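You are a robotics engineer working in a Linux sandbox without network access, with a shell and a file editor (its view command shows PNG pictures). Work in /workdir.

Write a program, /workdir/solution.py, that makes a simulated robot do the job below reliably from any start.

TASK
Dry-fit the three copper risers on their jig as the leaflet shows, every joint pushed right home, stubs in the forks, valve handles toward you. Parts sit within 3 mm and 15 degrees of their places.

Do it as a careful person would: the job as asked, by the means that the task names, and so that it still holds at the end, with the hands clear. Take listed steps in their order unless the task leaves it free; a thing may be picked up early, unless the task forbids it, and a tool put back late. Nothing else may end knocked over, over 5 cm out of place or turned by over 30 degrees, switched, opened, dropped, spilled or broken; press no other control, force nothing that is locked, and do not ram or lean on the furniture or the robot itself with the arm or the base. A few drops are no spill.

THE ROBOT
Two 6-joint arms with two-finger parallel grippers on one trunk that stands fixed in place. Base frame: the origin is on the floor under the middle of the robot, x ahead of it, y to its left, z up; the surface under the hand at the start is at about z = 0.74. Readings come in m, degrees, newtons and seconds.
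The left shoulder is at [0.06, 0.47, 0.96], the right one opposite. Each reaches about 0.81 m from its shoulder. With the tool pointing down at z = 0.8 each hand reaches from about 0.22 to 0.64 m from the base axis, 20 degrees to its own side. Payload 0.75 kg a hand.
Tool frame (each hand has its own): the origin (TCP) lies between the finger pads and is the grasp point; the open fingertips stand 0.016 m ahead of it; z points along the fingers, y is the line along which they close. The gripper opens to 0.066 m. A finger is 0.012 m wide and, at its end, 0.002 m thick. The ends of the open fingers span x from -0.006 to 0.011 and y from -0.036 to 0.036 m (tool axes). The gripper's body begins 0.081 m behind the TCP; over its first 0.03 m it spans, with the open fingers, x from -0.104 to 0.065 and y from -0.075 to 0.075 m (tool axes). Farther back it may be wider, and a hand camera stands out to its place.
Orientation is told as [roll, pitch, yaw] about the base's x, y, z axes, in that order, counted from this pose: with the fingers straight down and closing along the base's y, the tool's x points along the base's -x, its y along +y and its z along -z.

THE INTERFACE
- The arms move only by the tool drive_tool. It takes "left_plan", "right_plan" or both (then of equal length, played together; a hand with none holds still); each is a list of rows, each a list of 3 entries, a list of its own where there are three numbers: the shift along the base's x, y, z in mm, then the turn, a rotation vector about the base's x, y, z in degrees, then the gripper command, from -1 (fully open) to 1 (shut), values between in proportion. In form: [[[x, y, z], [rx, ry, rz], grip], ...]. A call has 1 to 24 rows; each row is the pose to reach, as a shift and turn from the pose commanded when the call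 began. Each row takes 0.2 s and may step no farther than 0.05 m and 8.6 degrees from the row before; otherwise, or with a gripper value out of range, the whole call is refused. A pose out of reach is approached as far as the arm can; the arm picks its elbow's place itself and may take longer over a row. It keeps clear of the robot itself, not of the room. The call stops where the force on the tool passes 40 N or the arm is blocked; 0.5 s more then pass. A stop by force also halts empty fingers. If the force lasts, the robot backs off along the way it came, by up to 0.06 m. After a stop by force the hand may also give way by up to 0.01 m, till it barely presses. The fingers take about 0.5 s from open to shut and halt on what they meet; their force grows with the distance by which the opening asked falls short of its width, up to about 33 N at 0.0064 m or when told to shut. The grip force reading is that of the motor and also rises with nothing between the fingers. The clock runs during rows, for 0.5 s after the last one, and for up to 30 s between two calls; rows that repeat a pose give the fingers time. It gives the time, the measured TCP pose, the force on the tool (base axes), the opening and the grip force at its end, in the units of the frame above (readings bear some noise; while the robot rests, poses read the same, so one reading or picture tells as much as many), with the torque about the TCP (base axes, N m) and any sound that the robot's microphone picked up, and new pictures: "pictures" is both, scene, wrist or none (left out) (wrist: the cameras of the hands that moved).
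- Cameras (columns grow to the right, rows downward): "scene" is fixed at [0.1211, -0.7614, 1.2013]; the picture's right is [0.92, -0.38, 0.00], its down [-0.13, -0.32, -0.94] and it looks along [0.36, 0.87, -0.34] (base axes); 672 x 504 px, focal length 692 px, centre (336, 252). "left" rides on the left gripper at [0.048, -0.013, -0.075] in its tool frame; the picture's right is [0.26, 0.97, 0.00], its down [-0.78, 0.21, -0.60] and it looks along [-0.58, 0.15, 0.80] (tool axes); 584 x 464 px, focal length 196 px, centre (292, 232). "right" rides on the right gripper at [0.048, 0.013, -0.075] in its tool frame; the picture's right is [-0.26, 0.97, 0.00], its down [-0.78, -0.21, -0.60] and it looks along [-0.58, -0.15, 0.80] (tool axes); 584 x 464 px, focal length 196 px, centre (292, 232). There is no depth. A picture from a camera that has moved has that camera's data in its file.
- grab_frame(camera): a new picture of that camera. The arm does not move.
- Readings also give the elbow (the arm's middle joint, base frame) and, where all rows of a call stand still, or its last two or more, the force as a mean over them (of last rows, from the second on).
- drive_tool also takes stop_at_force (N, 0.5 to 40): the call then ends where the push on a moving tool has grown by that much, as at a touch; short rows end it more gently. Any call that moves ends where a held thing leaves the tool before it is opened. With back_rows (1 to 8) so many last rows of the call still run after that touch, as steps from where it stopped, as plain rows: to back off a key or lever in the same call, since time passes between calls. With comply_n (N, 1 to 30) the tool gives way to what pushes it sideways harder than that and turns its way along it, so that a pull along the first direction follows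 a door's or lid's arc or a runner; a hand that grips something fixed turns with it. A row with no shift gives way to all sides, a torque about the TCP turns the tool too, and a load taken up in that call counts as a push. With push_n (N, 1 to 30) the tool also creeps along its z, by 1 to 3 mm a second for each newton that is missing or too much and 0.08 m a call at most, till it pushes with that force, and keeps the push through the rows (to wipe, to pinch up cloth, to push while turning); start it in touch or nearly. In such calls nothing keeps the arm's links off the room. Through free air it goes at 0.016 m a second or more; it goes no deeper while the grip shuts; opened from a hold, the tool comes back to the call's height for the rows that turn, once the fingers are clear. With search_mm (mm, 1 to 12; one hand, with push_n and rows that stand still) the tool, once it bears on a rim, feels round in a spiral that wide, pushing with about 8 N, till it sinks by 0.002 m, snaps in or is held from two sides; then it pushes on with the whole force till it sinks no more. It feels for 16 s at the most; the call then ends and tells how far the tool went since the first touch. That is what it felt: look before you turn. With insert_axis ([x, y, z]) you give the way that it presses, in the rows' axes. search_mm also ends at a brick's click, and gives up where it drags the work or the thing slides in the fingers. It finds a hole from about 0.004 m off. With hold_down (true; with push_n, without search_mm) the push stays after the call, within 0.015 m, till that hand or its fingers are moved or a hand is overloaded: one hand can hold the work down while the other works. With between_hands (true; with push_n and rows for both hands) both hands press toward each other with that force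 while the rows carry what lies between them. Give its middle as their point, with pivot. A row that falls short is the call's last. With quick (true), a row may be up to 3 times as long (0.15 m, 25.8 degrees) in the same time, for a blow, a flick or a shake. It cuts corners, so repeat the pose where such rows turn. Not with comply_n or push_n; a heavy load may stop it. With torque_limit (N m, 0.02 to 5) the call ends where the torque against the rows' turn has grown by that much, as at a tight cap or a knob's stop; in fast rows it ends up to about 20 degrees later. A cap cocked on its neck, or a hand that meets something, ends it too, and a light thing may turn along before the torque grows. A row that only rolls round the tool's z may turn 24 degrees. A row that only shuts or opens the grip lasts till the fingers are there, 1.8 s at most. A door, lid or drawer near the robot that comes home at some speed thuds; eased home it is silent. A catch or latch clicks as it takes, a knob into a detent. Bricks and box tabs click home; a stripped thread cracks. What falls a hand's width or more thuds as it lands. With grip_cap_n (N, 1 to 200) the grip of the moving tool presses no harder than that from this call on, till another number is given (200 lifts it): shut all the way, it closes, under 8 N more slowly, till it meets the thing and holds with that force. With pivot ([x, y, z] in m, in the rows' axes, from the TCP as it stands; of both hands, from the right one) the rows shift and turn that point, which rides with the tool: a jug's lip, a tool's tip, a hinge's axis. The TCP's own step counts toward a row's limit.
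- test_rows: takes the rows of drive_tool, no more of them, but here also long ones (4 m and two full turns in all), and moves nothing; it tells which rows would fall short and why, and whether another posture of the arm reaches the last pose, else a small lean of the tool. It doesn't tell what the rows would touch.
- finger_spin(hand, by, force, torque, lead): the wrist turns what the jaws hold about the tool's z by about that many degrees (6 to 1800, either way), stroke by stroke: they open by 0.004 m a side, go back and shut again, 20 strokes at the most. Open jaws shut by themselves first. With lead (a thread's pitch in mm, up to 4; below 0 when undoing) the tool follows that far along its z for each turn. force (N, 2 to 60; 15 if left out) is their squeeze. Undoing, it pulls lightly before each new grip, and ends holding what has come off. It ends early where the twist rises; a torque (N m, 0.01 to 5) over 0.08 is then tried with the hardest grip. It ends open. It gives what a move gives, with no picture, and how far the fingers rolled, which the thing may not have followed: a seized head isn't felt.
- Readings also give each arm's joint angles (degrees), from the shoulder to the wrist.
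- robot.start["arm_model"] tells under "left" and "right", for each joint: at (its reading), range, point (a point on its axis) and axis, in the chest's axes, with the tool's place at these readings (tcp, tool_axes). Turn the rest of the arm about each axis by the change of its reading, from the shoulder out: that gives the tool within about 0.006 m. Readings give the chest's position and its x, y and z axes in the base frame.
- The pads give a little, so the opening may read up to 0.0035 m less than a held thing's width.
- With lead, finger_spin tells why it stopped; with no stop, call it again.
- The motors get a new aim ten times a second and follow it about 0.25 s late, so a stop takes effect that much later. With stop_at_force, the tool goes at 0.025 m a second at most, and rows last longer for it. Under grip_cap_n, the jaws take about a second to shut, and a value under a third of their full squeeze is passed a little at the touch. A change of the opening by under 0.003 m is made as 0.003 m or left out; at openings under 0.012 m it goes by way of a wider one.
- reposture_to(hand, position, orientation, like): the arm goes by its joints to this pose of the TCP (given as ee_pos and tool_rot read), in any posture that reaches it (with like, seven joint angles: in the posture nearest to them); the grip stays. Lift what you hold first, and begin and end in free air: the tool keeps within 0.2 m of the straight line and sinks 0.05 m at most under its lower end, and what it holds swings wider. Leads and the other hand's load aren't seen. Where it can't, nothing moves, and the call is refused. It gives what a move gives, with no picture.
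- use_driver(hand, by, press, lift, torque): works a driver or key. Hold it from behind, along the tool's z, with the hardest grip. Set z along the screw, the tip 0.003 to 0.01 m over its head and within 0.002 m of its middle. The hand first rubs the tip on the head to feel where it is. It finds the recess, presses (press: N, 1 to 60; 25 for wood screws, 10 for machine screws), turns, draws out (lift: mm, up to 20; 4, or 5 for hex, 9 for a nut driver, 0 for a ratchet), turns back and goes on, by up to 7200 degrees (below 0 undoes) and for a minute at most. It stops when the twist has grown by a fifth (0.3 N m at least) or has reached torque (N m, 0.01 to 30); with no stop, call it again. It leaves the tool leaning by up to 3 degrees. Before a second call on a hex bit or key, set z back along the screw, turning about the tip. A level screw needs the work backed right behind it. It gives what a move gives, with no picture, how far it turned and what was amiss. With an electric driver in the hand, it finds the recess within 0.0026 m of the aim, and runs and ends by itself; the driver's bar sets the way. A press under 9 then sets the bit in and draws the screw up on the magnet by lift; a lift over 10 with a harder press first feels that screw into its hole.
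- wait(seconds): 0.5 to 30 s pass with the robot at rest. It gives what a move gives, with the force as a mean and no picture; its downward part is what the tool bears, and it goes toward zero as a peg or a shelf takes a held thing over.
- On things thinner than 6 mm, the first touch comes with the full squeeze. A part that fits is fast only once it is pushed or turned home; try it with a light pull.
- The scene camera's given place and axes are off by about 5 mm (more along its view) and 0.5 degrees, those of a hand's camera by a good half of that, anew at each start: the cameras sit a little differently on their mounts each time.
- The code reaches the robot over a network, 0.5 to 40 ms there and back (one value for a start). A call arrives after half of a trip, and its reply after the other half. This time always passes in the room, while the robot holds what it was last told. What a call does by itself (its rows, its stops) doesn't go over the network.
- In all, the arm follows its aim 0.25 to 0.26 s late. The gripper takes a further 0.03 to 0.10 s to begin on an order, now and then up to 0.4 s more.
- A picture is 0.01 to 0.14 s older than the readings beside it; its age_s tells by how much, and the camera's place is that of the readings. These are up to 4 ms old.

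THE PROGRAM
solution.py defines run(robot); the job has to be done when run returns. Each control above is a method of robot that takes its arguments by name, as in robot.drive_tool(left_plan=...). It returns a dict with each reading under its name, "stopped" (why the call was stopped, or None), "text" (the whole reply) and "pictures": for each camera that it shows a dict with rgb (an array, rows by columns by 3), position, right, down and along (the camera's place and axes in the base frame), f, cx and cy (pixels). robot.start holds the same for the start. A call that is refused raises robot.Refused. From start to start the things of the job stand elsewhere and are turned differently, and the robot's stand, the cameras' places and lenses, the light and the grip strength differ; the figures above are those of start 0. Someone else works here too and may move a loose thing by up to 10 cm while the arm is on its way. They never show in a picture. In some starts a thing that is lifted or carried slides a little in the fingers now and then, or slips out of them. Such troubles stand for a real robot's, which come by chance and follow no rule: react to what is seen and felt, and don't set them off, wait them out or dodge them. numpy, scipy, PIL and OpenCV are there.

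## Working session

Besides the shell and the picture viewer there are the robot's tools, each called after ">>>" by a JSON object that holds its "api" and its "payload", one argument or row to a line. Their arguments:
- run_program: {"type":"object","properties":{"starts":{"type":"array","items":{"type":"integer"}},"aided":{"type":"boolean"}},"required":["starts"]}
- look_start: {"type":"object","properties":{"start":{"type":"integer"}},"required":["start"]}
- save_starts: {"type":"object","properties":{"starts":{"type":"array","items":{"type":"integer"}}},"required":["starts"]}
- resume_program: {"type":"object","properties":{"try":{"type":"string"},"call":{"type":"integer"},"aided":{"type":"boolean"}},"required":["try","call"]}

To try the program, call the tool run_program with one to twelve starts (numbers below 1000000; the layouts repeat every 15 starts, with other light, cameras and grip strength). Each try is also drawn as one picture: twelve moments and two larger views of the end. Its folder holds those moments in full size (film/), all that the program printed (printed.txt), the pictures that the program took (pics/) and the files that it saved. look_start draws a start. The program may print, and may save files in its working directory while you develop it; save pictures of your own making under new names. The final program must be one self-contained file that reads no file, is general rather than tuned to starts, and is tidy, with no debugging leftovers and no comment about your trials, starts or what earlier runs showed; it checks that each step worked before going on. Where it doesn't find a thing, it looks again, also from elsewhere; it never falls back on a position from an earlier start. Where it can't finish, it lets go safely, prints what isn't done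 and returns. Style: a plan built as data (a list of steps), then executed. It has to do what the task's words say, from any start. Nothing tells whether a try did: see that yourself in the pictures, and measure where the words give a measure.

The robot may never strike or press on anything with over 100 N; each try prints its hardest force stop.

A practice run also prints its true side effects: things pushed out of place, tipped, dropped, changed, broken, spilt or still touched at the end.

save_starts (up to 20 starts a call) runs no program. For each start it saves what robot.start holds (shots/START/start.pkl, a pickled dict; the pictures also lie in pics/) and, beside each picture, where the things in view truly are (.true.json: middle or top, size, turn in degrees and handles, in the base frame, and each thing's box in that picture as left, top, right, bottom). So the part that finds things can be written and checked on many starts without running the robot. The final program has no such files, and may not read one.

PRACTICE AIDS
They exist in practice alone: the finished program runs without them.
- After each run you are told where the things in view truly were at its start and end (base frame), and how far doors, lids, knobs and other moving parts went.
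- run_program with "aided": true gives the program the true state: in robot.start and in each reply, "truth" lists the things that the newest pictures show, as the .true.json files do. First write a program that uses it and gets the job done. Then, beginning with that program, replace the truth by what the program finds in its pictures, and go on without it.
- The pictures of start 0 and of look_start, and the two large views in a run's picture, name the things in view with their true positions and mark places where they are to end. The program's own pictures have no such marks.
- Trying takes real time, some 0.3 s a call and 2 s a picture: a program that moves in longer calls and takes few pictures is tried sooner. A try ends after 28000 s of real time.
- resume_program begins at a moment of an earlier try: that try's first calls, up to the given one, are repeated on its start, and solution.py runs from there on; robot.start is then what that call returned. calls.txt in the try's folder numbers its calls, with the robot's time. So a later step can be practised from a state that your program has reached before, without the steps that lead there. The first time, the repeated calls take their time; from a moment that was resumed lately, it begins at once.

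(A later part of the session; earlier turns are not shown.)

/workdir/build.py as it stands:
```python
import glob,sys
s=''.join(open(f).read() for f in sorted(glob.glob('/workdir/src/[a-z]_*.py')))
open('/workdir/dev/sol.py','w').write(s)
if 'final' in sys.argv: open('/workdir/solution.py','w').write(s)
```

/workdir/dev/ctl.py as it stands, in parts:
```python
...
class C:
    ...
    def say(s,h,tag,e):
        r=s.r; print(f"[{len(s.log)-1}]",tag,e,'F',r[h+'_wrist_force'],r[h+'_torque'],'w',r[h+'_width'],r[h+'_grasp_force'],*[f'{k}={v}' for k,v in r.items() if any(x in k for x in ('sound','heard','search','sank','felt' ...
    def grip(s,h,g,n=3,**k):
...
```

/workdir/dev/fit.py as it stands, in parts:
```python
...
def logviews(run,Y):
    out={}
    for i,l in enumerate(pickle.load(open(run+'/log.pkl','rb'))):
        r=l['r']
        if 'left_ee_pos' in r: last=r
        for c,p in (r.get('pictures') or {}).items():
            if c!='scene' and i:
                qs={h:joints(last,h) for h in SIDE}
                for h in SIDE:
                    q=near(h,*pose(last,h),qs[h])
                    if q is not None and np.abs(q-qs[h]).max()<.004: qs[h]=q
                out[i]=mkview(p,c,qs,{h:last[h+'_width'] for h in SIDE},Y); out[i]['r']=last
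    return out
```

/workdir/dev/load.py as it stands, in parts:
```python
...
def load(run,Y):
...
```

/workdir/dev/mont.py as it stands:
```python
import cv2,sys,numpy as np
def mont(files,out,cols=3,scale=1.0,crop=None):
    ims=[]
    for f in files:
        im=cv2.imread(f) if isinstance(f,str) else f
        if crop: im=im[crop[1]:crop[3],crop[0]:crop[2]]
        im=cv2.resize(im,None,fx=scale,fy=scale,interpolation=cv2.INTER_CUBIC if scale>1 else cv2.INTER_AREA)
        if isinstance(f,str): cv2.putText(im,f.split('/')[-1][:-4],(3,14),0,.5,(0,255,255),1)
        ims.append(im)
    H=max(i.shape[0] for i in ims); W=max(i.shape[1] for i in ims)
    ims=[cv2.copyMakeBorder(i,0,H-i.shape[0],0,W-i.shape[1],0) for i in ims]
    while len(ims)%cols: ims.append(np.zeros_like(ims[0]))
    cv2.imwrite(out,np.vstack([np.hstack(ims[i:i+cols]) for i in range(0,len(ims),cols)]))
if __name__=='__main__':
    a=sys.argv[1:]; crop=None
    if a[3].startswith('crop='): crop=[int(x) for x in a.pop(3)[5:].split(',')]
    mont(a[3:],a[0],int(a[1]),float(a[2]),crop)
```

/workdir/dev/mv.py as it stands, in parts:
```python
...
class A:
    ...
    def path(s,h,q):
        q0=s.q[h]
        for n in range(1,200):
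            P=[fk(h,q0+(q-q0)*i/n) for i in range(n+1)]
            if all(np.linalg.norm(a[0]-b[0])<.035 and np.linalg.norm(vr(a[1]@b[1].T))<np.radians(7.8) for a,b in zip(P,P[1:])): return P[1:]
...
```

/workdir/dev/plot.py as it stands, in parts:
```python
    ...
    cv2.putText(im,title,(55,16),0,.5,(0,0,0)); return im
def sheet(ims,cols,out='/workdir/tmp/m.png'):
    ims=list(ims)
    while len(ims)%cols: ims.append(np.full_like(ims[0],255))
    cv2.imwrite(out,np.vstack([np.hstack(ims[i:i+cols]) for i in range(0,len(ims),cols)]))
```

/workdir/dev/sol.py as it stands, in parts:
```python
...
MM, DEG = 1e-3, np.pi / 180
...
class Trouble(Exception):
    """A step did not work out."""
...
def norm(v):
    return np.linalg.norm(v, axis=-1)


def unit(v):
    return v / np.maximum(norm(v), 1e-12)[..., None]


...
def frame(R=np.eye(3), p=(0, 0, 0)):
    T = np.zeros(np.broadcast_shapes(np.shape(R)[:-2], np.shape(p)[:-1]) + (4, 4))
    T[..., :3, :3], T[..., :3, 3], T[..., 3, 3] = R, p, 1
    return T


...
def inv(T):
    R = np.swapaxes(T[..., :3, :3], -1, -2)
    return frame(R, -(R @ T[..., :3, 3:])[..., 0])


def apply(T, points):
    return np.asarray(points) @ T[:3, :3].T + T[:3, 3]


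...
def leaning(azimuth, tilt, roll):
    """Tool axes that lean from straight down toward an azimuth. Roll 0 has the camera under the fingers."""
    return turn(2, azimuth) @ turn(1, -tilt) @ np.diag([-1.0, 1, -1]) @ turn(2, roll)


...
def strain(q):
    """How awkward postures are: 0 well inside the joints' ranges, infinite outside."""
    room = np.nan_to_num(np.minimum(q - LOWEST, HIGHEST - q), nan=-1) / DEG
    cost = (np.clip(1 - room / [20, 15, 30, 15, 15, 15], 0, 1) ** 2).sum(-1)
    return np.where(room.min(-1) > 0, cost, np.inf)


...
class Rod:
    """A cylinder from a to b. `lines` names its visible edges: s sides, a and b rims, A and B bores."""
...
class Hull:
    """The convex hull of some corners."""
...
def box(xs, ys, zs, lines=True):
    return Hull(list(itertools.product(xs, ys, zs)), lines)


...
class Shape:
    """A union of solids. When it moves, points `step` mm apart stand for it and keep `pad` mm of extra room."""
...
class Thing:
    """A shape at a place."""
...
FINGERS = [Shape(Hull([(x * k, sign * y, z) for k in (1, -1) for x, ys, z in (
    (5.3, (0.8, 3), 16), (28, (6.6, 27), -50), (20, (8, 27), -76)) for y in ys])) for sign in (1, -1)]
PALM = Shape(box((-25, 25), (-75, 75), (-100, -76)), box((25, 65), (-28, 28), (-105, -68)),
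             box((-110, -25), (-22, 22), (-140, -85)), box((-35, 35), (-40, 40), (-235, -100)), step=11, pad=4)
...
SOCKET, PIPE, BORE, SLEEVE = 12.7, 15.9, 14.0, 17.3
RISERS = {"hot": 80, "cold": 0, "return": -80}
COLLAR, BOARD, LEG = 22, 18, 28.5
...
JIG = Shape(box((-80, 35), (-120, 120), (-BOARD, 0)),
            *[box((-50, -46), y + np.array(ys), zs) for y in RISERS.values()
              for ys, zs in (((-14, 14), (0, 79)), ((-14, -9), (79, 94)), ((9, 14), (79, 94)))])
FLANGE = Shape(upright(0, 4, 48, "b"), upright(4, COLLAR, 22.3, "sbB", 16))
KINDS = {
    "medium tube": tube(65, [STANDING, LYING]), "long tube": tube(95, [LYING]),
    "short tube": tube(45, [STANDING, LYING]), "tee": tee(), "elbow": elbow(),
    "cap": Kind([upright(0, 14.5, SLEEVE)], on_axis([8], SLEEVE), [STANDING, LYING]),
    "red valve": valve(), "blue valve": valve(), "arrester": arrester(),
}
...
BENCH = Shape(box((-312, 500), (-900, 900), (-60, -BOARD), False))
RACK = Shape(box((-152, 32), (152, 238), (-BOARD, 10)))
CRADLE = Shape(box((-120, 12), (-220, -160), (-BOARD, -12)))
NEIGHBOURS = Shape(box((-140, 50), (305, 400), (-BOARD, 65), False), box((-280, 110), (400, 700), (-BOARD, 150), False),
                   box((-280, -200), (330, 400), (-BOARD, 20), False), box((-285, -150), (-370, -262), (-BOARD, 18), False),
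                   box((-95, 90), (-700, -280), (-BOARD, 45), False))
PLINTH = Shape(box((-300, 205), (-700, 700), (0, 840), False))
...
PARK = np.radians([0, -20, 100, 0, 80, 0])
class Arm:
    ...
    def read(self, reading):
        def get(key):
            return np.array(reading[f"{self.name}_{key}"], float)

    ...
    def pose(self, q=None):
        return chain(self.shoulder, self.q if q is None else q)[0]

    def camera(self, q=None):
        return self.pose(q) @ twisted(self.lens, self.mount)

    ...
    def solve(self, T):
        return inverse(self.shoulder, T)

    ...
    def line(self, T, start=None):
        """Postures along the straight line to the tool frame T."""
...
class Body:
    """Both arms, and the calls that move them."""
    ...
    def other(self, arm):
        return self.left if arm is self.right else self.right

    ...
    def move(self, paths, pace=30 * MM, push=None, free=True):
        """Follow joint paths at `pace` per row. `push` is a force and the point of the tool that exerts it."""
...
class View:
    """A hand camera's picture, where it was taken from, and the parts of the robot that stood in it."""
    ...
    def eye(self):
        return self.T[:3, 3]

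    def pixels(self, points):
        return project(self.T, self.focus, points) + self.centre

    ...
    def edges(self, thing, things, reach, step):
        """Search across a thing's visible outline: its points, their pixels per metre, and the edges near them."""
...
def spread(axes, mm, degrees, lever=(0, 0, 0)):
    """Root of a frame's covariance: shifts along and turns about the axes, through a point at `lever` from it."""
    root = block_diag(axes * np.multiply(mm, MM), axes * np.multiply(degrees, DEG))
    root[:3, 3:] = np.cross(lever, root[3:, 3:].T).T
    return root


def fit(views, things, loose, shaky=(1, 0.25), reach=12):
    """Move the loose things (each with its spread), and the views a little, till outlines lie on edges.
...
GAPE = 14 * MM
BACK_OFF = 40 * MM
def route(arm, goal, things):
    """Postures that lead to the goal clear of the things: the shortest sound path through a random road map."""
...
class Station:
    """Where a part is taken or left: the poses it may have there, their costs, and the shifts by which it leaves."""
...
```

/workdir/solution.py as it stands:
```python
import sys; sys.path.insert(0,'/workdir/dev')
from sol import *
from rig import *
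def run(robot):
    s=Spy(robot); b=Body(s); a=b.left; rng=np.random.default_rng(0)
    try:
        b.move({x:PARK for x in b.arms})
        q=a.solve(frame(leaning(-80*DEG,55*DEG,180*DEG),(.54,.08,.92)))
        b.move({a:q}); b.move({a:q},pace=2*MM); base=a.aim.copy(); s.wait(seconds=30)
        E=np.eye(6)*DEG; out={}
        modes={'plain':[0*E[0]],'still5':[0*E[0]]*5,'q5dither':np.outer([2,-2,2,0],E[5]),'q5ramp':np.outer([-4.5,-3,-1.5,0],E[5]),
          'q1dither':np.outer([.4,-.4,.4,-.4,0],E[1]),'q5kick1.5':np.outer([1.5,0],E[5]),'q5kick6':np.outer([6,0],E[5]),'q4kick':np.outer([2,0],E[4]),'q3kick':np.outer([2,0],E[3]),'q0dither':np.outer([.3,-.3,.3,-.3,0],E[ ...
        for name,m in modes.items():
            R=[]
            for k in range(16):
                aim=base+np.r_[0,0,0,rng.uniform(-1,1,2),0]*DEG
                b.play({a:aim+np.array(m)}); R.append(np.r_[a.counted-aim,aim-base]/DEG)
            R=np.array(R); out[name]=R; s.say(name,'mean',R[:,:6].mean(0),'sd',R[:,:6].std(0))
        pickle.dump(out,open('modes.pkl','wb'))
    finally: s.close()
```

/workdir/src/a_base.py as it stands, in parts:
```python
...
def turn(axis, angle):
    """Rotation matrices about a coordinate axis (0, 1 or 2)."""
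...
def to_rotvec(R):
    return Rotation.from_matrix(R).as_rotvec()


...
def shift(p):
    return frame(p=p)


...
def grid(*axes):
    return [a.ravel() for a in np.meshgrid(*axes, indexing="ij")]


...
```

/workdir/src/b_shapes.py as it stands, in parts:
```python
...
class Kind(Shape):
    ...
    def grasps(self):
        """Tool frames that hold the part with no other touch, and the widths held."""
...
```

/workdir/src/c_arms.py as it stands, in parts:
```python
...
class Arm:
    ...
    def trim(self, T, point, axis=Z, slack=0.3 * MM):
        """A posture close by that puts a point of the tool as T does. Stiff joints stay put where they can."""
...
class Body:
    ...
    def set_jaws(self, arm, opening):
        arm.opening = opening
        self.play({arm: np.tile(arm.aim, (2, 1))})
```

```bash
cd /workdir; cat > src/e_survey.py <<'EOF'


# ---------------------------------------------------------------- calibrating the arms

def match_features(views):
    """Features seen twice: the numbers of the two views, and the rays in their cameras' axes."""
    sift, found = cv2.SIFT_create(2500, contrastThreshold=0.02, enable_precise_upscale=True), []
    for view in views:
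        grey = cv2.cvtColor(view.rgb, cv2.COLOR_RGB2GRAY)
        dark = cv2.morphologyEx((grey < 0.45 * np.median(grey)).astype(np.uint8), cv2.MORPH_OPEN, np.ones((9, 9)))
        keys, marks = sift.detectAndCompute(grey, 1 - cv2.dilate(dark, np.ones((11, 11))))
        rays = np.c_[(np.array([key.pt for key in keys]) - view.centre) / view.focus, np.ones(len(keys))]
        found.append((unit(rays), np.sqrt(marks / marks.sum(1, keepdims=True))))
    pairs, rays = [], []
    for (a, (rays_a, marks_a)), (b, (rays_b, marks_b)) in itertools.combinations(enumerate(found), 2):
        alike, rows = marks_a @ marks_b.T, np.arange(len(marks_a))
        best = alike.argmax(1)
        first, mutual = alike[rows, best], alike.argmax(0)[best] == rows
        alike[rows, best] = 0
        sure = mutual & (1 - first < 0.5 * (1 - alike.max(1)))
        pairs.append(np.tile((a, b), (sure.sum(), 1)))
        rays.append(np.stack([rays_a[sure], rays_b[best[sure]]], 1))
    return np.vstack(pairs), np.vstack(rays)


def calibrate(arms, views):
    """Find the joints' offsets and the cameras' mounts that make matching rays meet. Gives the points where they do."""
    pairs, rays = match_features(views)
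    scale = np.tile([2 * DEG] * 6 + [3 * MM] * 3 + [0.3 * DEG] * 3, 2)

    def cast(state):
        for arm, values in zip(arms, (state * scale).reshape(2, 12)):
            arm.offset, arm.mount = values[:6], values[6:]
        for view in views:
            view.T = view.arm.camera(view.counted + view.arm.offset)
        T = np.array([view.T for view in views])[pairs]
        return T[..., :3, 3], np.einsum("nkij,nkj->nki", T[..., :3, :3], rays)

    def misses(state):
        eyes, ways = cast(state)
        normals = np.cross(unit(eyes[:, 1] - eyes[:, 0])[:, None], ways)
        return (normals[:, 0] * ways[:, 1]).sum(1) / norm(norm(normals))

    state, crowd = np.zeros(24), np.bincount(pairs @ (len(views), 1))[pairs @ (len(views), 1)]
    for blur in np.geomspace(3 * DEG, 0.1 * DEG, 14):
        miss = misses(state)
        J = np.stack([(misses(state + 1e-3 * e) - miss) / 1e-3 for e in np.eye(24)], 1)
        weighted = J.T / ((blur ** 2 + miss ** 2) ** 2 / blur ** 2 * (1 + crowd / 30))
        state -= np.linalg.solve(weighted @ J + np.eye(24), weighted @ miss + state)
    sound = np.abs(misses(state)) < 0.15 * DEG
    if sound.sum() < 500:
        raise Trouble("too few features match between the pictures")
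    eyes, ways = (a[sound] for a in cast(state))
    normal = np.cross(ways[:, 0], ways[:, 1])
    depth = (np.cross(eyes[:, 1] - eyes[:, 0], ways[:, 1]) * normal).sum(1) / (normal * normal).sum(1)
    return (eyes[:, 0] + depth[:, None] * ways[:, 0])[(norm(normal) > 0.2) & (depth > 0.05)]
EOF
python3 build.py; cat > tmp/c1.py <<'EOF'
import sys,time; sys.path.insert(0,'/workdir/dev')
from sol import *
import pickle
np.set_printoptions(suppress=True,linewidth=220,precision=2)
L=pickle.load(open('runs/004_start6/log.pkl','rb'))
class R: start=L[0]['r']
b=Body(R); V=[]
for i,l in enumerate(L[2:]):
    r=l['r']
    for a in b.arms: a.read(r)
    for c,p in (r.get('pictures') or {}).items():
        if c!='scene':
            a=getattr(b,c); V.append(View(p,a,b.other(a)))
print(len(V),[ (v.arm.name[0],(v.counted[4]/DEG).round()) for v in V])
Yc=pickle.load(open('tmp/cal45.pkl','rb'))[2]
for sub in (V,V[::2],V[1::2],V[::3]):
    t=time.time(); P=calibrate(b.arms,sub); print(len(sub),len(P),time.time()-t)
    for a,y in zip(b.arms,Yc[::-1]):
        Q=np.array([v.counted for v in V if v.arm is a]); d=(a.pose(Q+a.offset)-a.pose(Q+y[:6]))[:,:3,3]-y[15:18]
        print('  ',a.offset/DEG,a.mount[:3]/MM,a.mount[3:]/DEG,'tcp diff',d.mean(0)/MM,d.std(0)/MM)
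EOF
python3 tmp/c1.py
```

```text
42 [('r', np.float64(75.0)), ('r', np.float64(64.0)), ('r', np.float64(66.0)), ('r', np.float64(64.0)), ('r', np.float64(45.0)), ('r', np.float64(39.0)), ('r', np.float64(51.0)), ('r', np.float64(32.0)), ('r', np.float64(19.0)), ('r', np.float64(15.0)), ('r', np.float64(10.0)), ('r', np.float64(10.0)), ('r', np.float64(7.0)), ('r', np.float64(6.0)), ('r', np.float64(40.0)), ('r', np.float64(46.0)), ('r', np.float64(46.0)), ('r', np.float64(59.0)), ('r', np.float64(69.0)), ('r', np.float64(68.0)), ('r', np.float64(70.0)), ('l', np.float64(75.0)), ('l', np.float64(63.0)), ('l', np.float64(66.0)), ('l', np.float64(64.0)), ('l', np.float64(45.0)), ('l', np.float64(39.0)), ('l', np.float64(50.0)), ('l', np.float64(32.0)), ('l', np.float64(20.0)), ('l', np.float64(14.0)), ('l', np.float64(10.0)), ('l', np.float64(9.0)), ('l', np.float64(7.0)), ('l', np.float64(6.0)), ('l', np.float64(40.0)), ('l', np.float64(46.0)), ('l', np.float64(46.0)), ('l', np.float64(59.0)), ('l', np.float64(69.0)), ('l', np.float64(68.0)), ('l', np.float64(69.0))]
42 10113 4.963543653488159
   [ 1.47  0.2   0.45 -3.42  0.93  1.54] [-1.37 -0.68 -0.34] [-0.15  0.04  0.04] tcp diff [-0.19  0.69 -7.55] [0.36 0.59 0.32]
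   [ 1.09  0.15  0.83 -1.8  -1.82 -1.21] [ 4.29 -1.81  2.67] [ 0.04  0.17 -0.  ] tcp diff [-0.37  1.03 -6.39] [0.5  0.26 0.3 ]
21 2483 1.8371555805206299
   [ 1.52  0.25  0.77 -3.47  0.57  1.59] [-1.34 -0.77 -0.18] [-0.19  0.05  0.05] tcp diff [-0.35  1.39 -9.49] [0.48 0.73 0.36]
   [ 1.12  0.35  0.8  -1.79 -1.95 -1.21] [ 4.4  -2.06  3.03] [-0.01  0.13 -0.  ] tcp diff [-0.41  1.49 -7.88] [0.57 0.29 0.42]
21 2513 1.9005377292633057
   [ 1.44 -0.01  0.34 -3.38  1.28  1.44] [-1.36 -0.52 -0.49] [-0.08 -0.    0.04] tcp diff [-0.6   0.78 -5.37] [0.34 0.42 0.24]
   [ 1.17  0.01  0.63 -1.77 -1.48 -1.26] [ 3.98 -2.02  2.31] [ 0.04  0.23 -0.  ] tcp diff [-0.87  1.61 -4.33] [0.38 0.27 0.21]
14 989 1.255622386932373
   [ 1.63  0.23  0.51 -3.23  0.71  1.58] [-1.15 -0.73  0.39] [-0.13  0.03  0.04] tcp diff [ 1.42  1.82 -7.88] [0.52 0.69 0.31]
   [ 1.01  0.25  0.75 -1.91 -2.07 -1.27] [ 4.3  -1.72  3.82] [ 0.06  0.15 -0.01] tcp diff [ 0.99  1.17 -6.46] [0.65 0.25 0.37]
```

```bash
cd /workdir; cat > tmp/s1.py <<'EOF'
import sys,time; sys.path.insert(0,'/workdir/dev')
from sol import *
import pickle
np.set_printoptions(suppress=True,linewidth=220,precision=0)
class R: start=pickle.load(open('shots/6/start.pkl','rb'))
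b=Body(R); a=b.left
S=[(34,18,93,-30,5,0),(33,8,93,-50,15,100),(43,2,93,-55,35,150),(52,8,94,-25,60,-150),(56,22,94,-20,55,150),(45,27,93,20,30,-90),(42,14,93,5,55,0),(50,8,93,-85,60,0),(44,0,96,-75,80,60),(36,-2,93,-20,40,-40)]
for x,y,z,az,t,r in S:
    T=frame(leaning(az*DEG,t*DEG,r*DEG),np.array([x,y,z])/100); q=a.solve(T)
    C=a.camera(q) if np.isfinite(q).all() else np.eye(4); hit=C[:3,3]+C[:3,2]*(0.74-C[2,3])/C[2,2]
    print(q/DEG,strain(q).round(2),'eye',C[:3,3]/MM,'hit',hit/MM,'lowest',min(apply(T,PALM.skin)[:,2].min(),9)//MM)
EOF
python3 tmp/s1.py
```

```text
[-47.  10. 103.   2.  62. -17.] 0.0 eye [ 286.  196. 1000.] hit [506. 130. 740.] lowest 992.0
[-56.  17.  94.   2.  54.  93.] 0.0 eye [ 353.  131. 1001.] hit [254. -68. 740.] lowest 983.0
[-49.  27.  84.  -6.  34. 159.] 0.04 eye [ 451.   52. 1011.] hit [367. -49. 740.] lowest 938.0
[-46.  26.  97.  93.  18. 106.] 0.33 eye [ 478.   86. 1020.] hit [613.  76. 740.] lowest 890.0
[-29.  18. 107.  87.   8.  58.] inf eye [ 534.  268. 1012.] hit [617.  86. 740.] lowest 901.0
[ -38.   10.  108.   34.   50. -168.] 0.6 eye [ 442.  216. 1001.] hit [461. 430. 740.] lowest 958.0
[ -60.   19.  107.   71.   52. -112.] 0.0 eye [333. 119. 933.] hit [-15378.  -3766.    740.] lowest 915.0
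[-27.  34.  86. -74.  50. 105.] 0.0 eye [479. 167. 925.] hit [  26. 1994.  740.] lowest 907.0
[ -40.   30.  100. -125.   43. -159.] 0.05 eye [453.  86. 938.] hit [585. 761. 740.] lowest 896.0
[ -68.   30.   81.   40.   47. -110.] 0.0 eye [280. -35. 969.] hit [801.  77. 740.] lowest 938.0
```

```bash
cd /workdir; cat > src/g_job.py <<'EOF'


# ---------------------------------------------------------------- the job

# Survey poses of the left hand (x, y, z in cm; azimuth, tilt, roll in degrees); the right hand mirrors them.
SURVEY = [(34, 18, 93, -30, 5, 0), (45, 27, 93, 20, 30, -60), (42, 14, 93, 5, 55, 0), (36, -2, 93, -20, 40, -40),
          (52, 8, 94, -15, 58, -150), (54, 22, 94, 10, 50, -160), (43, 2, 93, -55, 35, 120), (33, 8, 93, -50, 15, 90),
          (50, 8, 93, -85, 60, 0), (44, 0, 96, -75, 80, -20)]
UNSEEN = Shape(box((200, 900), (-900, 900), (700, 860), False),
               Hull([(x, y, z) for x, z in ((560, 740), (900, 740), (900, 1100), (770, 1100)) for y in (-900, 900)], False))


class Job(Body):
    """What is known of the bench, and the skills."""

    def __init__(self, robot):
        super().__init__(robot)
        self.fixtures, self.parts = [Thing("bench", UNSEEN, np.eye(4))], []

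    def things(self, *but):
        return [thing for thing in self.fixtures + self.parts if thing not in but]

    def obstacles(self, arm, *but):
        return self.things(arm.held, *but) + self.other(arm).things()

    def go(self, arm, q):
        self.move({arm: route(arm, q, self.obstacles(arm))})

    def slide(self, arm, T, pace=12 * MM):
        self.move({arm: arm.line(T)}, pace)

    def look(self, arm):
        return View(self.robot.grab_frame(camera=arm.name)["pictures"][arm.name], arm, self.other(arm))

    def photograph(self):
        self.move({arm: PARK for arm in self.arms})
        views = []
        for arm in self.arms:
            for x, y, z, azimuth, tilt, roll in SURVEY:
                R = leaning(-arm.sign * azimuth * DEG, tilt * DEG, -arm.sign * roll * DEG)
                self.go(arm, arm.solve(frame(R, np.array([x, -arm.sign * y, z]) / 100)))
                views.append(self.look(arm))
            self.go(arm, PARK)
        return views
EOF
cat > dev/rig.py <<'EOF'
import pickle,sys,time,traceback,os
import numpy as np, cv2
import sol
from sol import *
np.set_printoptions(suppress=True,linewidth=220,precision=2)
SHAPES={**KINDS,**{k:v for k,v in vars(sol).items() if isinstance(v,Shape)},'f0':FINGERS[0],'f1':FINGERS[1]}
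NAMES={id(v):k for k,v in SHAPES.items()}
def dump(o,f):
    class P(pickle.Pickler):
        def persistent_id(s,x): return 'robot' if isinstance(x,Spy) else NAMES.get(id(x))
    with open(f,'wb') as h: P(h).dump(o)
def load(f,robot=None):
    class U(pickle.Unpickler):
        def persistent_load(s,k): return robot if k=='robot' else SHAPES[k]
    with open(f,'rb') as h: return U(h).load()
def _state(v): return {k:x for k,x in v.__dict__.items() if k!='tones'}
View.__getstate__=_state
class Spy:
    "logs every call"
    def __init__(s,robot):
        s.robot=robot; s.Refused=robot.Refused; s.start=robot.start; s.t0=time.time()
        s.n=0; s.last=s.start; s.seen=s.start.get('truth',[]); s.out=open('exp.txt','w'); s.log=[]
    def __getattr__(s,name):
        def call(**k):
            r=getattr(s.robot,name)(**k); s.n+=1; s.seen=r.get('truth') or s.seen
            s.log.append((name,k,{a:b for a,b in r.items() if a!='pictures'}))
            if 'left_ee_pos' in r: s.last=r
            snd=[l for l in r['text'].split('\n') if any(w in l for w in ('sound','click','thud','heard','stopped','reach','left the'))]
            if snd: s.say('   !!',snd)
            return r
        return call
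    def say(s,*a): print(f'[{s.n} {time.time()-s.t0:.0f}s]',*a,file=s.out,flush=True)
    def truth(s,name,p):
        T=[t for t in s.seen if name in t['name']]
        if not T: return None
        t=min(T,key=lambda t:np.linalg.norm(np.array(t['centre'])-p)); return t['centre'],t['tilt'],t['yaw']
    def save(s,o,name): dump(o,f'{name}.pkl'); s.say('checkpoint',name)
    def close(s): pickle.dump(s.log,open('log.pkl','wb')); s.out.close()
def draw(v,things,scale=2,col=(0,255,255)):
    im=cv2.resize(v.rgb[...,::-1],None,fx=scale,fy=scale,interpolation=cv2.INTER_CUBIC)
    for t in things:
        e=t.shape.shows and v.edges(t,things,1,1.5*MM)
        if e:
            for u in ((v.pixels(e[0])+.5)*scale).astype(int): im[u[1],u[0]]=col
    return im
def crop(v,things,P,size=130,scale=4):
    u=np.clip(v.pixels(P).astype(int)-size//2,0,[584-size,464-size])*scale
    return draw(v,things,scale)[u[1]:u[1]+size*scale,u[0]:u[0]+size*scale]
def sheet(ims,cols,out='/workdir/tmp/m.png',scale=1):
    ims=list(ims)
    while len(ims)%cols: ims.append(np.zeros_like(ims[0]))
    cv2.imwrite(out,cv2.resize(np.vstack([np.hstack(ims[i:i+cols]) for i in range(0,len(ims),cols)]),None,fx=scale,fy=scale,interpolation=cv2.INTER_AREA))
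EOF
cat > solution.py <<'EOF'
import sys; sys.path.insert(0,'/workdir/dev')
from rig import *
def run(robot):
    s=Spy(robot); j=Job(s)
    try:
        V=j.photograph(); s.say('photos')
        P=calibrate(j.arms,V); s.say(len(P))
        for a in j.arms: s.say(a.offset/DEG,a.mount[:3]/MM,a.mount[3:]/DEG,a.friction/DEG)
        s.wait(seconds=.5)
        s.save((j,V,P,s.seen),'survey')
    finally: s.close()
EOF
python3 build.py; sed -i 's/^S=.*/S=SURVEY/' tmp/s1.py; python3 tmp/s1.py
```

```text
[-47.  10. 103.   2.  62. -17.] 0.0 eye [ 286.  196. 1000.] hit [506. 130. 740.] lowest 992.0
[ -38.   10.  108.   34.   50. -138.] 0.0 eye [421. 208. 988.] hit [544. 499. 740.] lowest 957.0
[ -60.   19.  107.   71.   52. -112.] 0.0 eye [333. 119. 933.] hit [-15378.  -3766.    740.] lowest 915.0
[ -68.   30.   81.   40.   47. -110.] 0.0 eye [280. -35. 969.] hit [801.  77. 740.] lowest 938.0
[-49.  28.  91.  77.  29. 115.] 0.0 eye [ 481.   77. 1021.] hit [604.  93. 740.] lowest 894.0
[-40.  22.  97.  61.  42. 109.] 0.0 eye [ 516.  212. 1026.] hit [581. 239. 740.] lowest 909.0
[-49.  27.  84.  -6.  34. 129.] 0.0 eye [451.  75. 998.] hit [ 354. -135.  740.] lowest 947.0
[-56.  17.  94.   2.  54.  83.] 0.0 eye [346. 136. 999.] hit [272. -91. 740.] lowest 983.0
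[-27.  34.  86. -74.  50. 105.] 0.0 eye [479. 167. 925.] hit [  26. 1994.  740.] lowest 907.0
[ -40.   30.  100. -125.   43.  121.] 0.0 eye [391.  70. 933.] hit [ 77. 496. 740.] lowest 902.0
```

>>> {"api": "run_program", "payload": {
  "starts": [6],
  "aided": true
}}

```text
start 6: the program ran to its end; ended at 102 s after 47 calls; force stops 0; side effects: none; picture: runs/015_start6/film.png
truly, at the start (base frame, m): medium cut tube middle [0.408, 0.172, 0.778], turned 90.0 degrees; medium cut tube middle [0.456, 0.218, 0.778], turned 90.0 degrees; medium cut tube middle [0.504, 0.172, 0.778], turned 90.0 degrees; bright copper tee middle [0.29, 0.131, 0.749], turned -154.0 degrees; bright copper tee middle [0.291, -0.084, 0.749], turned 169.0 degrees; bright copper elbow middle [0.38, -0.019, 0.749], turned 176.0 degrees; long cut tube middle [0.538, -0.19, 0.754], turned 0.0 degrees; bright end cap middle [0.546, 0.14, 0.747], turned 58.0 degrees; long cut tube middle [0.49, -0.19, 0.754], turned 0.0 degrees; bright end cap middle [0.433, -0.026, 0.747], turned 80.0 degrees; long cut tube middle [0.442, -0.19, 0.754], turned 0.0 degrees; bright end cap middle [0.425, 0.062, 0.747], turned 7.0 degrees; short cut tube middle [0.306, 0.251, 0.762], turned 70.0 degrees; short cut tube middle [0.437, 0.276, 0.762], turned -10.0 degrees; red-handled ball valve middle [0.385, -0.103, 0.765], turned -90.0 degrees; water hammer arrester middle [0.363, 0.21, 0.78], turned 49.0 degrees
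truly, at the end (base frame, m): medium cut tube middle [0.408, 0.172, 0.778], turned 90.0 degrees; medium cut tube middle [0.456, 0.218, 0.778], turned 90.0 degrees; medium cut tube middle [0.504, 0.172, 0.778], turned 90.0 degrees; bright copper tee middle [0.29, 0.131, 0.749], turned -154.0 degrees; bright copper tee middle [0.291, -0.084, 0.749], turned 169.0 degrees; bright copper elbow middle [0.38, -0.019, 0.749], turned 176.0 degrees; long cut tube middle [0.538, -0.19, 0.754], turned 0.0 degrees; bright end cap middle [0.546, 0.14, 0.747], turned 58.0 degrees; long cut tube middle [0.49, -0.19, 0.754], turned 0.0 degrees; bright end cap middle [0.433, -0.026, 0.747], turned 80.0 degrees; long cut tube middle [0.442, -0.19, 0.754], turned 0.0 degrees; short cut tube middle [0.306, 0.251, 0.762], turned 70.0 degrees; short cut tube middle [0.437, 0.276, 0.762], turned -10.0 degrees; red-handled ball valve middle [0.385, -0.103, 0.765], turned -90.0 degrees; water hammer arrester middle [0.363, 0.21, 0.78], turned 49.0 degrees; blue-handled ball valve middle [0.283, 0.051, 0.765], turned -115.0 degrees
```

```bash
cd /workdir; cat runs/015_start6/exp.txt runs/015_start6/printed.txt; tail -3 runs/015_start6/calls.txt | cut -c1-200; python3 dev/mont.py tmp/m.png 5 0.53 $(ls runs/015_start6/pics/*.png | grep -v 000_)
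```

```text
[46 85s] photos
[46 86s] 1590
[46 86s] [ 1.6  -0.27 -0.09 -3.41  1.95  1.63] [-1.33 -1.3  -0.49] [-0.25 -0.03  0.05] [0.3  0.78 0.38 0.05 0.07 0.21]
[46 86s] [ 1.14 -0.22  0.13 -1.83 -0.83 -1.2 ] [ 3.78 -2.03  2.26] [ 0.01  0.21 -0.  ] [0.24 0.75 0.39 0.   0.11 0.22]
[47 88s] checkpoint survey
45 94.4 s grab_frame
46 99.8 s drive_tool
47 102.4 s wait
```

View /workdir/tmp/m.png

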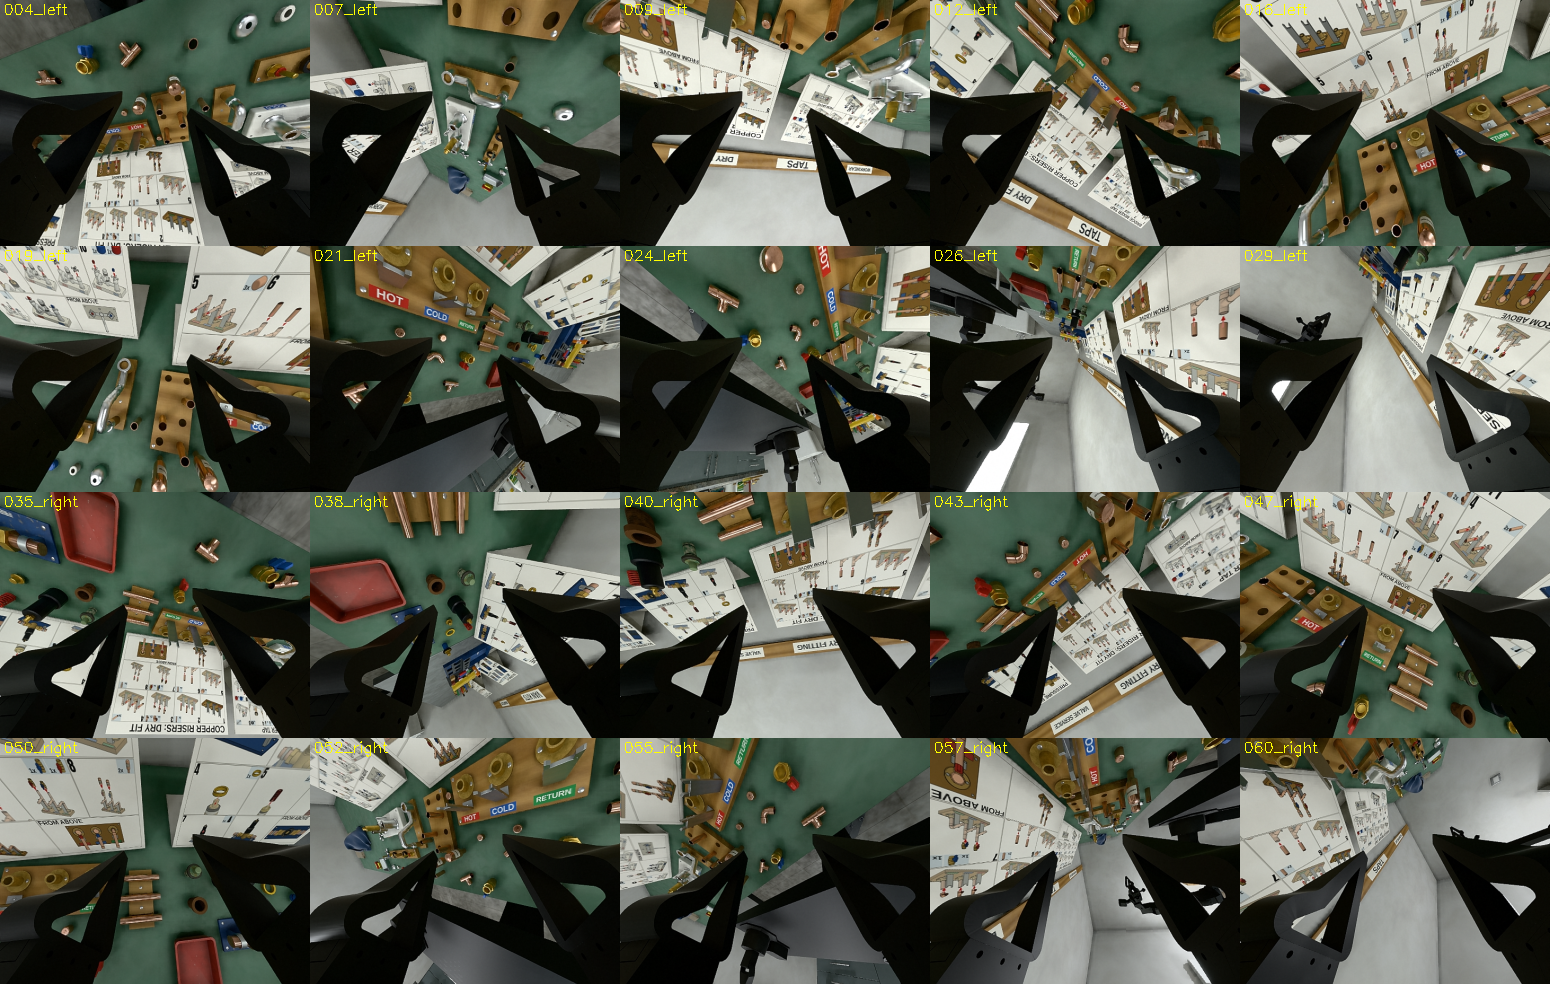

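```bash
cd /workdir; cat >> src/e_survey.py <<'EOF'


# ---------------------------------------------------------------- finding the furniture

def wedge(foot, ys):
    """The room taken by a leaflet that leans back from a line on the bench."""
    return Hull([(foot + x, y, z) for x, z in ((0, -BOARD), (300, -BOARD), (300, 270), (166, 270)) for y in ys], False)


SIDE_LEAFLETS = Shape(wedge(100, (310, 800)), wedge(75, (-800, -270)))
LEAFLET = Shape(wedge(-2, (-300, 300)))


def find_leaflet(points, jig):
    """The frame of the leaflet's foot, from the printed features behind the jig."""
    points = apply(inv(jig), points)
    points = points[(points[:, 0] > 0.04) & (np.abs(points[:, 1]) < 0.25) & (np.abs(points[:, 2] - 0.12) < 0.12)]
    yaw, foot = grid(np.arange(-25, 25, 0.5) * DEG, np.arange(0.02, 0.3, 2 * MM))
    ahead = np.c_[np.cos(yaw), np.sin(yaw)] @ points[:, :2].T - (points[:, 2] + BOARD * MM) * np.tan(30 * DEG)
    best = np.exp(-((ahead - foot[:, None]) / (4 * MM)) ** 2).sum(1).argmax()
    return jig @ frame(turn(2, yaw[best])) @ shift(foot[best] * X)
EOF
cat >> src/g_job.py <<'EOF'

    def furnish(self, jig, points):
        self.jig = Thing("jig", JIG, jig)
        self.flanges = {name: Thing(name + " flange", FLANGE, jig @ shift(y * MM * Y)) for name, y in RISERS.items()}
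        self.fixtures = [self.jig, *self.flanges.values(), Thing("plinth", PLINTH, np.eye(4)),
                         Thing("leaflet", LEAFLET, find_leaflet(points, jig))]
        self.fixtures += [Thing("furniture", shape, jig) for shape in (BENCH, RACK, CRADLE, NEIGHBOURS, SIDE_LEAFLETS)]

    def settle(self, arm, T, point, axis=Z, within=0.5 * MM, slack=1 * MM, tries=6):
        """Bring a point of the tool closely to where T puts it, more loosely along the axis."""
        for _ in range(tries):
            miss = apply(T, point) - apply(arm.pose(), point)
            if norm(np.cross(miss, axis)) < within and abs(miss @ axis) < slack:
                break
            self.move({arm: arm.trim(T, point, axis, slack)}, 4 * MM)

    def source(self, part, things):
        kind = part.shape
        spins = frame(turn(2, np.arange(0, 360, 10) * DEG if kind.round else np.zeros(1)))
        poses = (part.T @ kind.likenesses[:, None] @ spins).reshape(-1, 4, 4)
        return Station(kind, poses, [15 * MM * Z, 45 * MM * Z], things)

    def target(self, kind, seat, things):
        spins = frame(turn(2, np.arange(0, 360, 5) * DEG if kind.round else np.zeros(1)))
        return Station(kind, seat @ spins, [d * MM * seat[:3, 2] for d in (-1, 13, 27)], things)

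    def take(self, arm, part, grasp):
        """Pick the part up with one of its kind's grasps."""
        G, width = (a[grasp] for a in part.shape.grasps)
        arm.opening = width + GAPE
        self.set_jaws(arm, arm.opening)
        self.go(arm, arm.solve(part.T @ G @ shift(-BACK_OFF * Z)))
        view = self.look(arm)
        share, _ = fit([view], [part], {part: spread(np.eye(3), (3, 3, 0.7), (0.5, 0.5, 0.1 if part.shape.round else 4))}, (0.01, 0.01))[part]
        self.slide(arm, part.T @ G)
        self.settle(arm, part.T @ G, np.zeros(3), G[:3, 2], 1.2 * MM, 1.5 * MM, 2)
        self.set_jaws(arm, 0)
        arm.held, arm.grip = part, inv(arm.pose()) @ part.T
        self.slide(arm, shift(45 * MM * Z) @ arm.pose())
        return view, share
EOF
cat > dev/lab.py <<'EOF'
from rig import *
TN={'medium cut':'medium tube','long cut':'long tube','short cut':'short tube','tee':'tee','elbow':'elbow','end cap':'cap','red-':'red valve','blue-':'blue valve','arrester':'arrester'}
def kind_of(t): return next(v for k,v in TN.items() if k in t['name'])
def truth_parts(T):
    out=[]
    for t in T:
        n=kind_of(t); k=KINDS[n]; c=np.array(t['centre']); yaw=t['yaw']*DEG
        R={'long tube':turn(2,yaw+np.pi/2),'tee':turn(2,yaw+np.pi),'elbow':turn(2,yaw+np.pi)}.get(n,turn(2,yaw))@k.rests[0][:3,:3]
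        out.append(Thing(n,k,frame(R,c-R@k.middle)))
    return out
def watch(j,arm,part,base,seat,others=(),extra=()):
    "observer posture"
    eye=j.other(arm); axis=seat[:3,2]; mouth=seat[:3,3]+SOCKET*MM*axis
    return mouth
EOF
python3 build.py; cat > tmp/w1.py <<'EOF'
import sys; sys.path.insert(0,'/workdir/dev')
from lab import *
j,V,P,seen=load('runs/015_start6/survey.pkl')
for t in seen: print(t['name'],t['centre'],t['yaw'],t['tilt'],t.get('size'))
j.furnish(shift([.545,0,.758]),P)
print(j.fixtures[5].T)
t=time.time(); J=Thing('j',Shape(*JIG.solids,*[Rod(s.a/MM+[0,y,0],s.b/MM+[0,y,0],s.radius*2/MM,s.lines,16) for s in FLANGE.solids for y in (80,0,-80)]),shift([.545,0,.758]))
print(fit(V,[J],{J:spread(np.eye(3),3,.5)},(.3,.08))[J][0],J.T[:3,3]/MM,to_rotvec(J.T[:3,:3])/DEG,time.time()-t)
j.furnish(J.T,P); D=J.T@shift([-.545,0,-.758])
j.parts=truth_parts(seen)
for p in j.parts: p.T=D@p.T
sheet([draw(V[i],j.things(),1) for i in (0,3,6,10,14,16)],3,scale=.9)
EOF
python3 tmp/w1.py
```

```text
medium cut tube [0.408, 0.172, 0.778] 90.0 0 [0.016, 0.016, 0.065]
medium cut tube [0.456, 0.218, 0.778] 90.0 0 [0.016, 0.016, 0.065]
medium cut tube [0.504, 0.172, 0.778] 90.0 0 [0.016, 0.016, 0.065]
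bright copper tee [0.29, 0.131, 0.749] -154.0 90 [0.017, 0.033, 0.05]
bright copper tee [0.291, -0.084, 0.749] 169.0 90 [0.017, 0.033, 0.05]
bright copper elbow [0.38, -0.019, 0.749] 176.0 90 [0.017, 0.037, 0.037]
long cut tube [0.538, -0.19, 0.754] 0.0 90 [0.016, 0.016, 0.095]
bright end cap [0.546, 0.14, 0.747] 58.0 0 [0.017, 0.017, 0.015]
long cut tube [0.49, -0.19, 0.754] 0.0 90 [0.016, 0.016, 0.095]
bright end cap [0.433, -0.026, 0.747] 80.0 0 [0.017, 0.017, 0.015]
long cut tube [0.442, -0.19, 0.754] 0.0 90 [0.016, 0.016, 0.095]
short cut tube [0.306, 0.251, 0.762] 70.0 0 [0.016, 0.016, 0.045]
short cut tube [0.437, 0.276, 0.762] -10.0 0 [0.016, 0.016, 0.045]
red-handled ball valve [0.385, -0.103, 0.765] -90.0 0 [0.029, 0.048, 0.049]
water hammer arrester [0.363, 0.21, 0.78] 49.0 0 [0.026, 0.026, 0.08]
blue-handled ball valve [0.283, 0.051, 0.765] -115.0 0 [0.029, 0.048, 0.049]
[[ 1.   -0.09  0.    0.6 ]
 [ 0.09  1.    0.    0.  ]
 [ 0.    0.    1.    0.76]
 [ 0.    0.    0.    1.  ]]
0.6490996958624085 [544.03   2.4  759.88] [ 0.14 -0.15  0.52] 2.813011407852173
```

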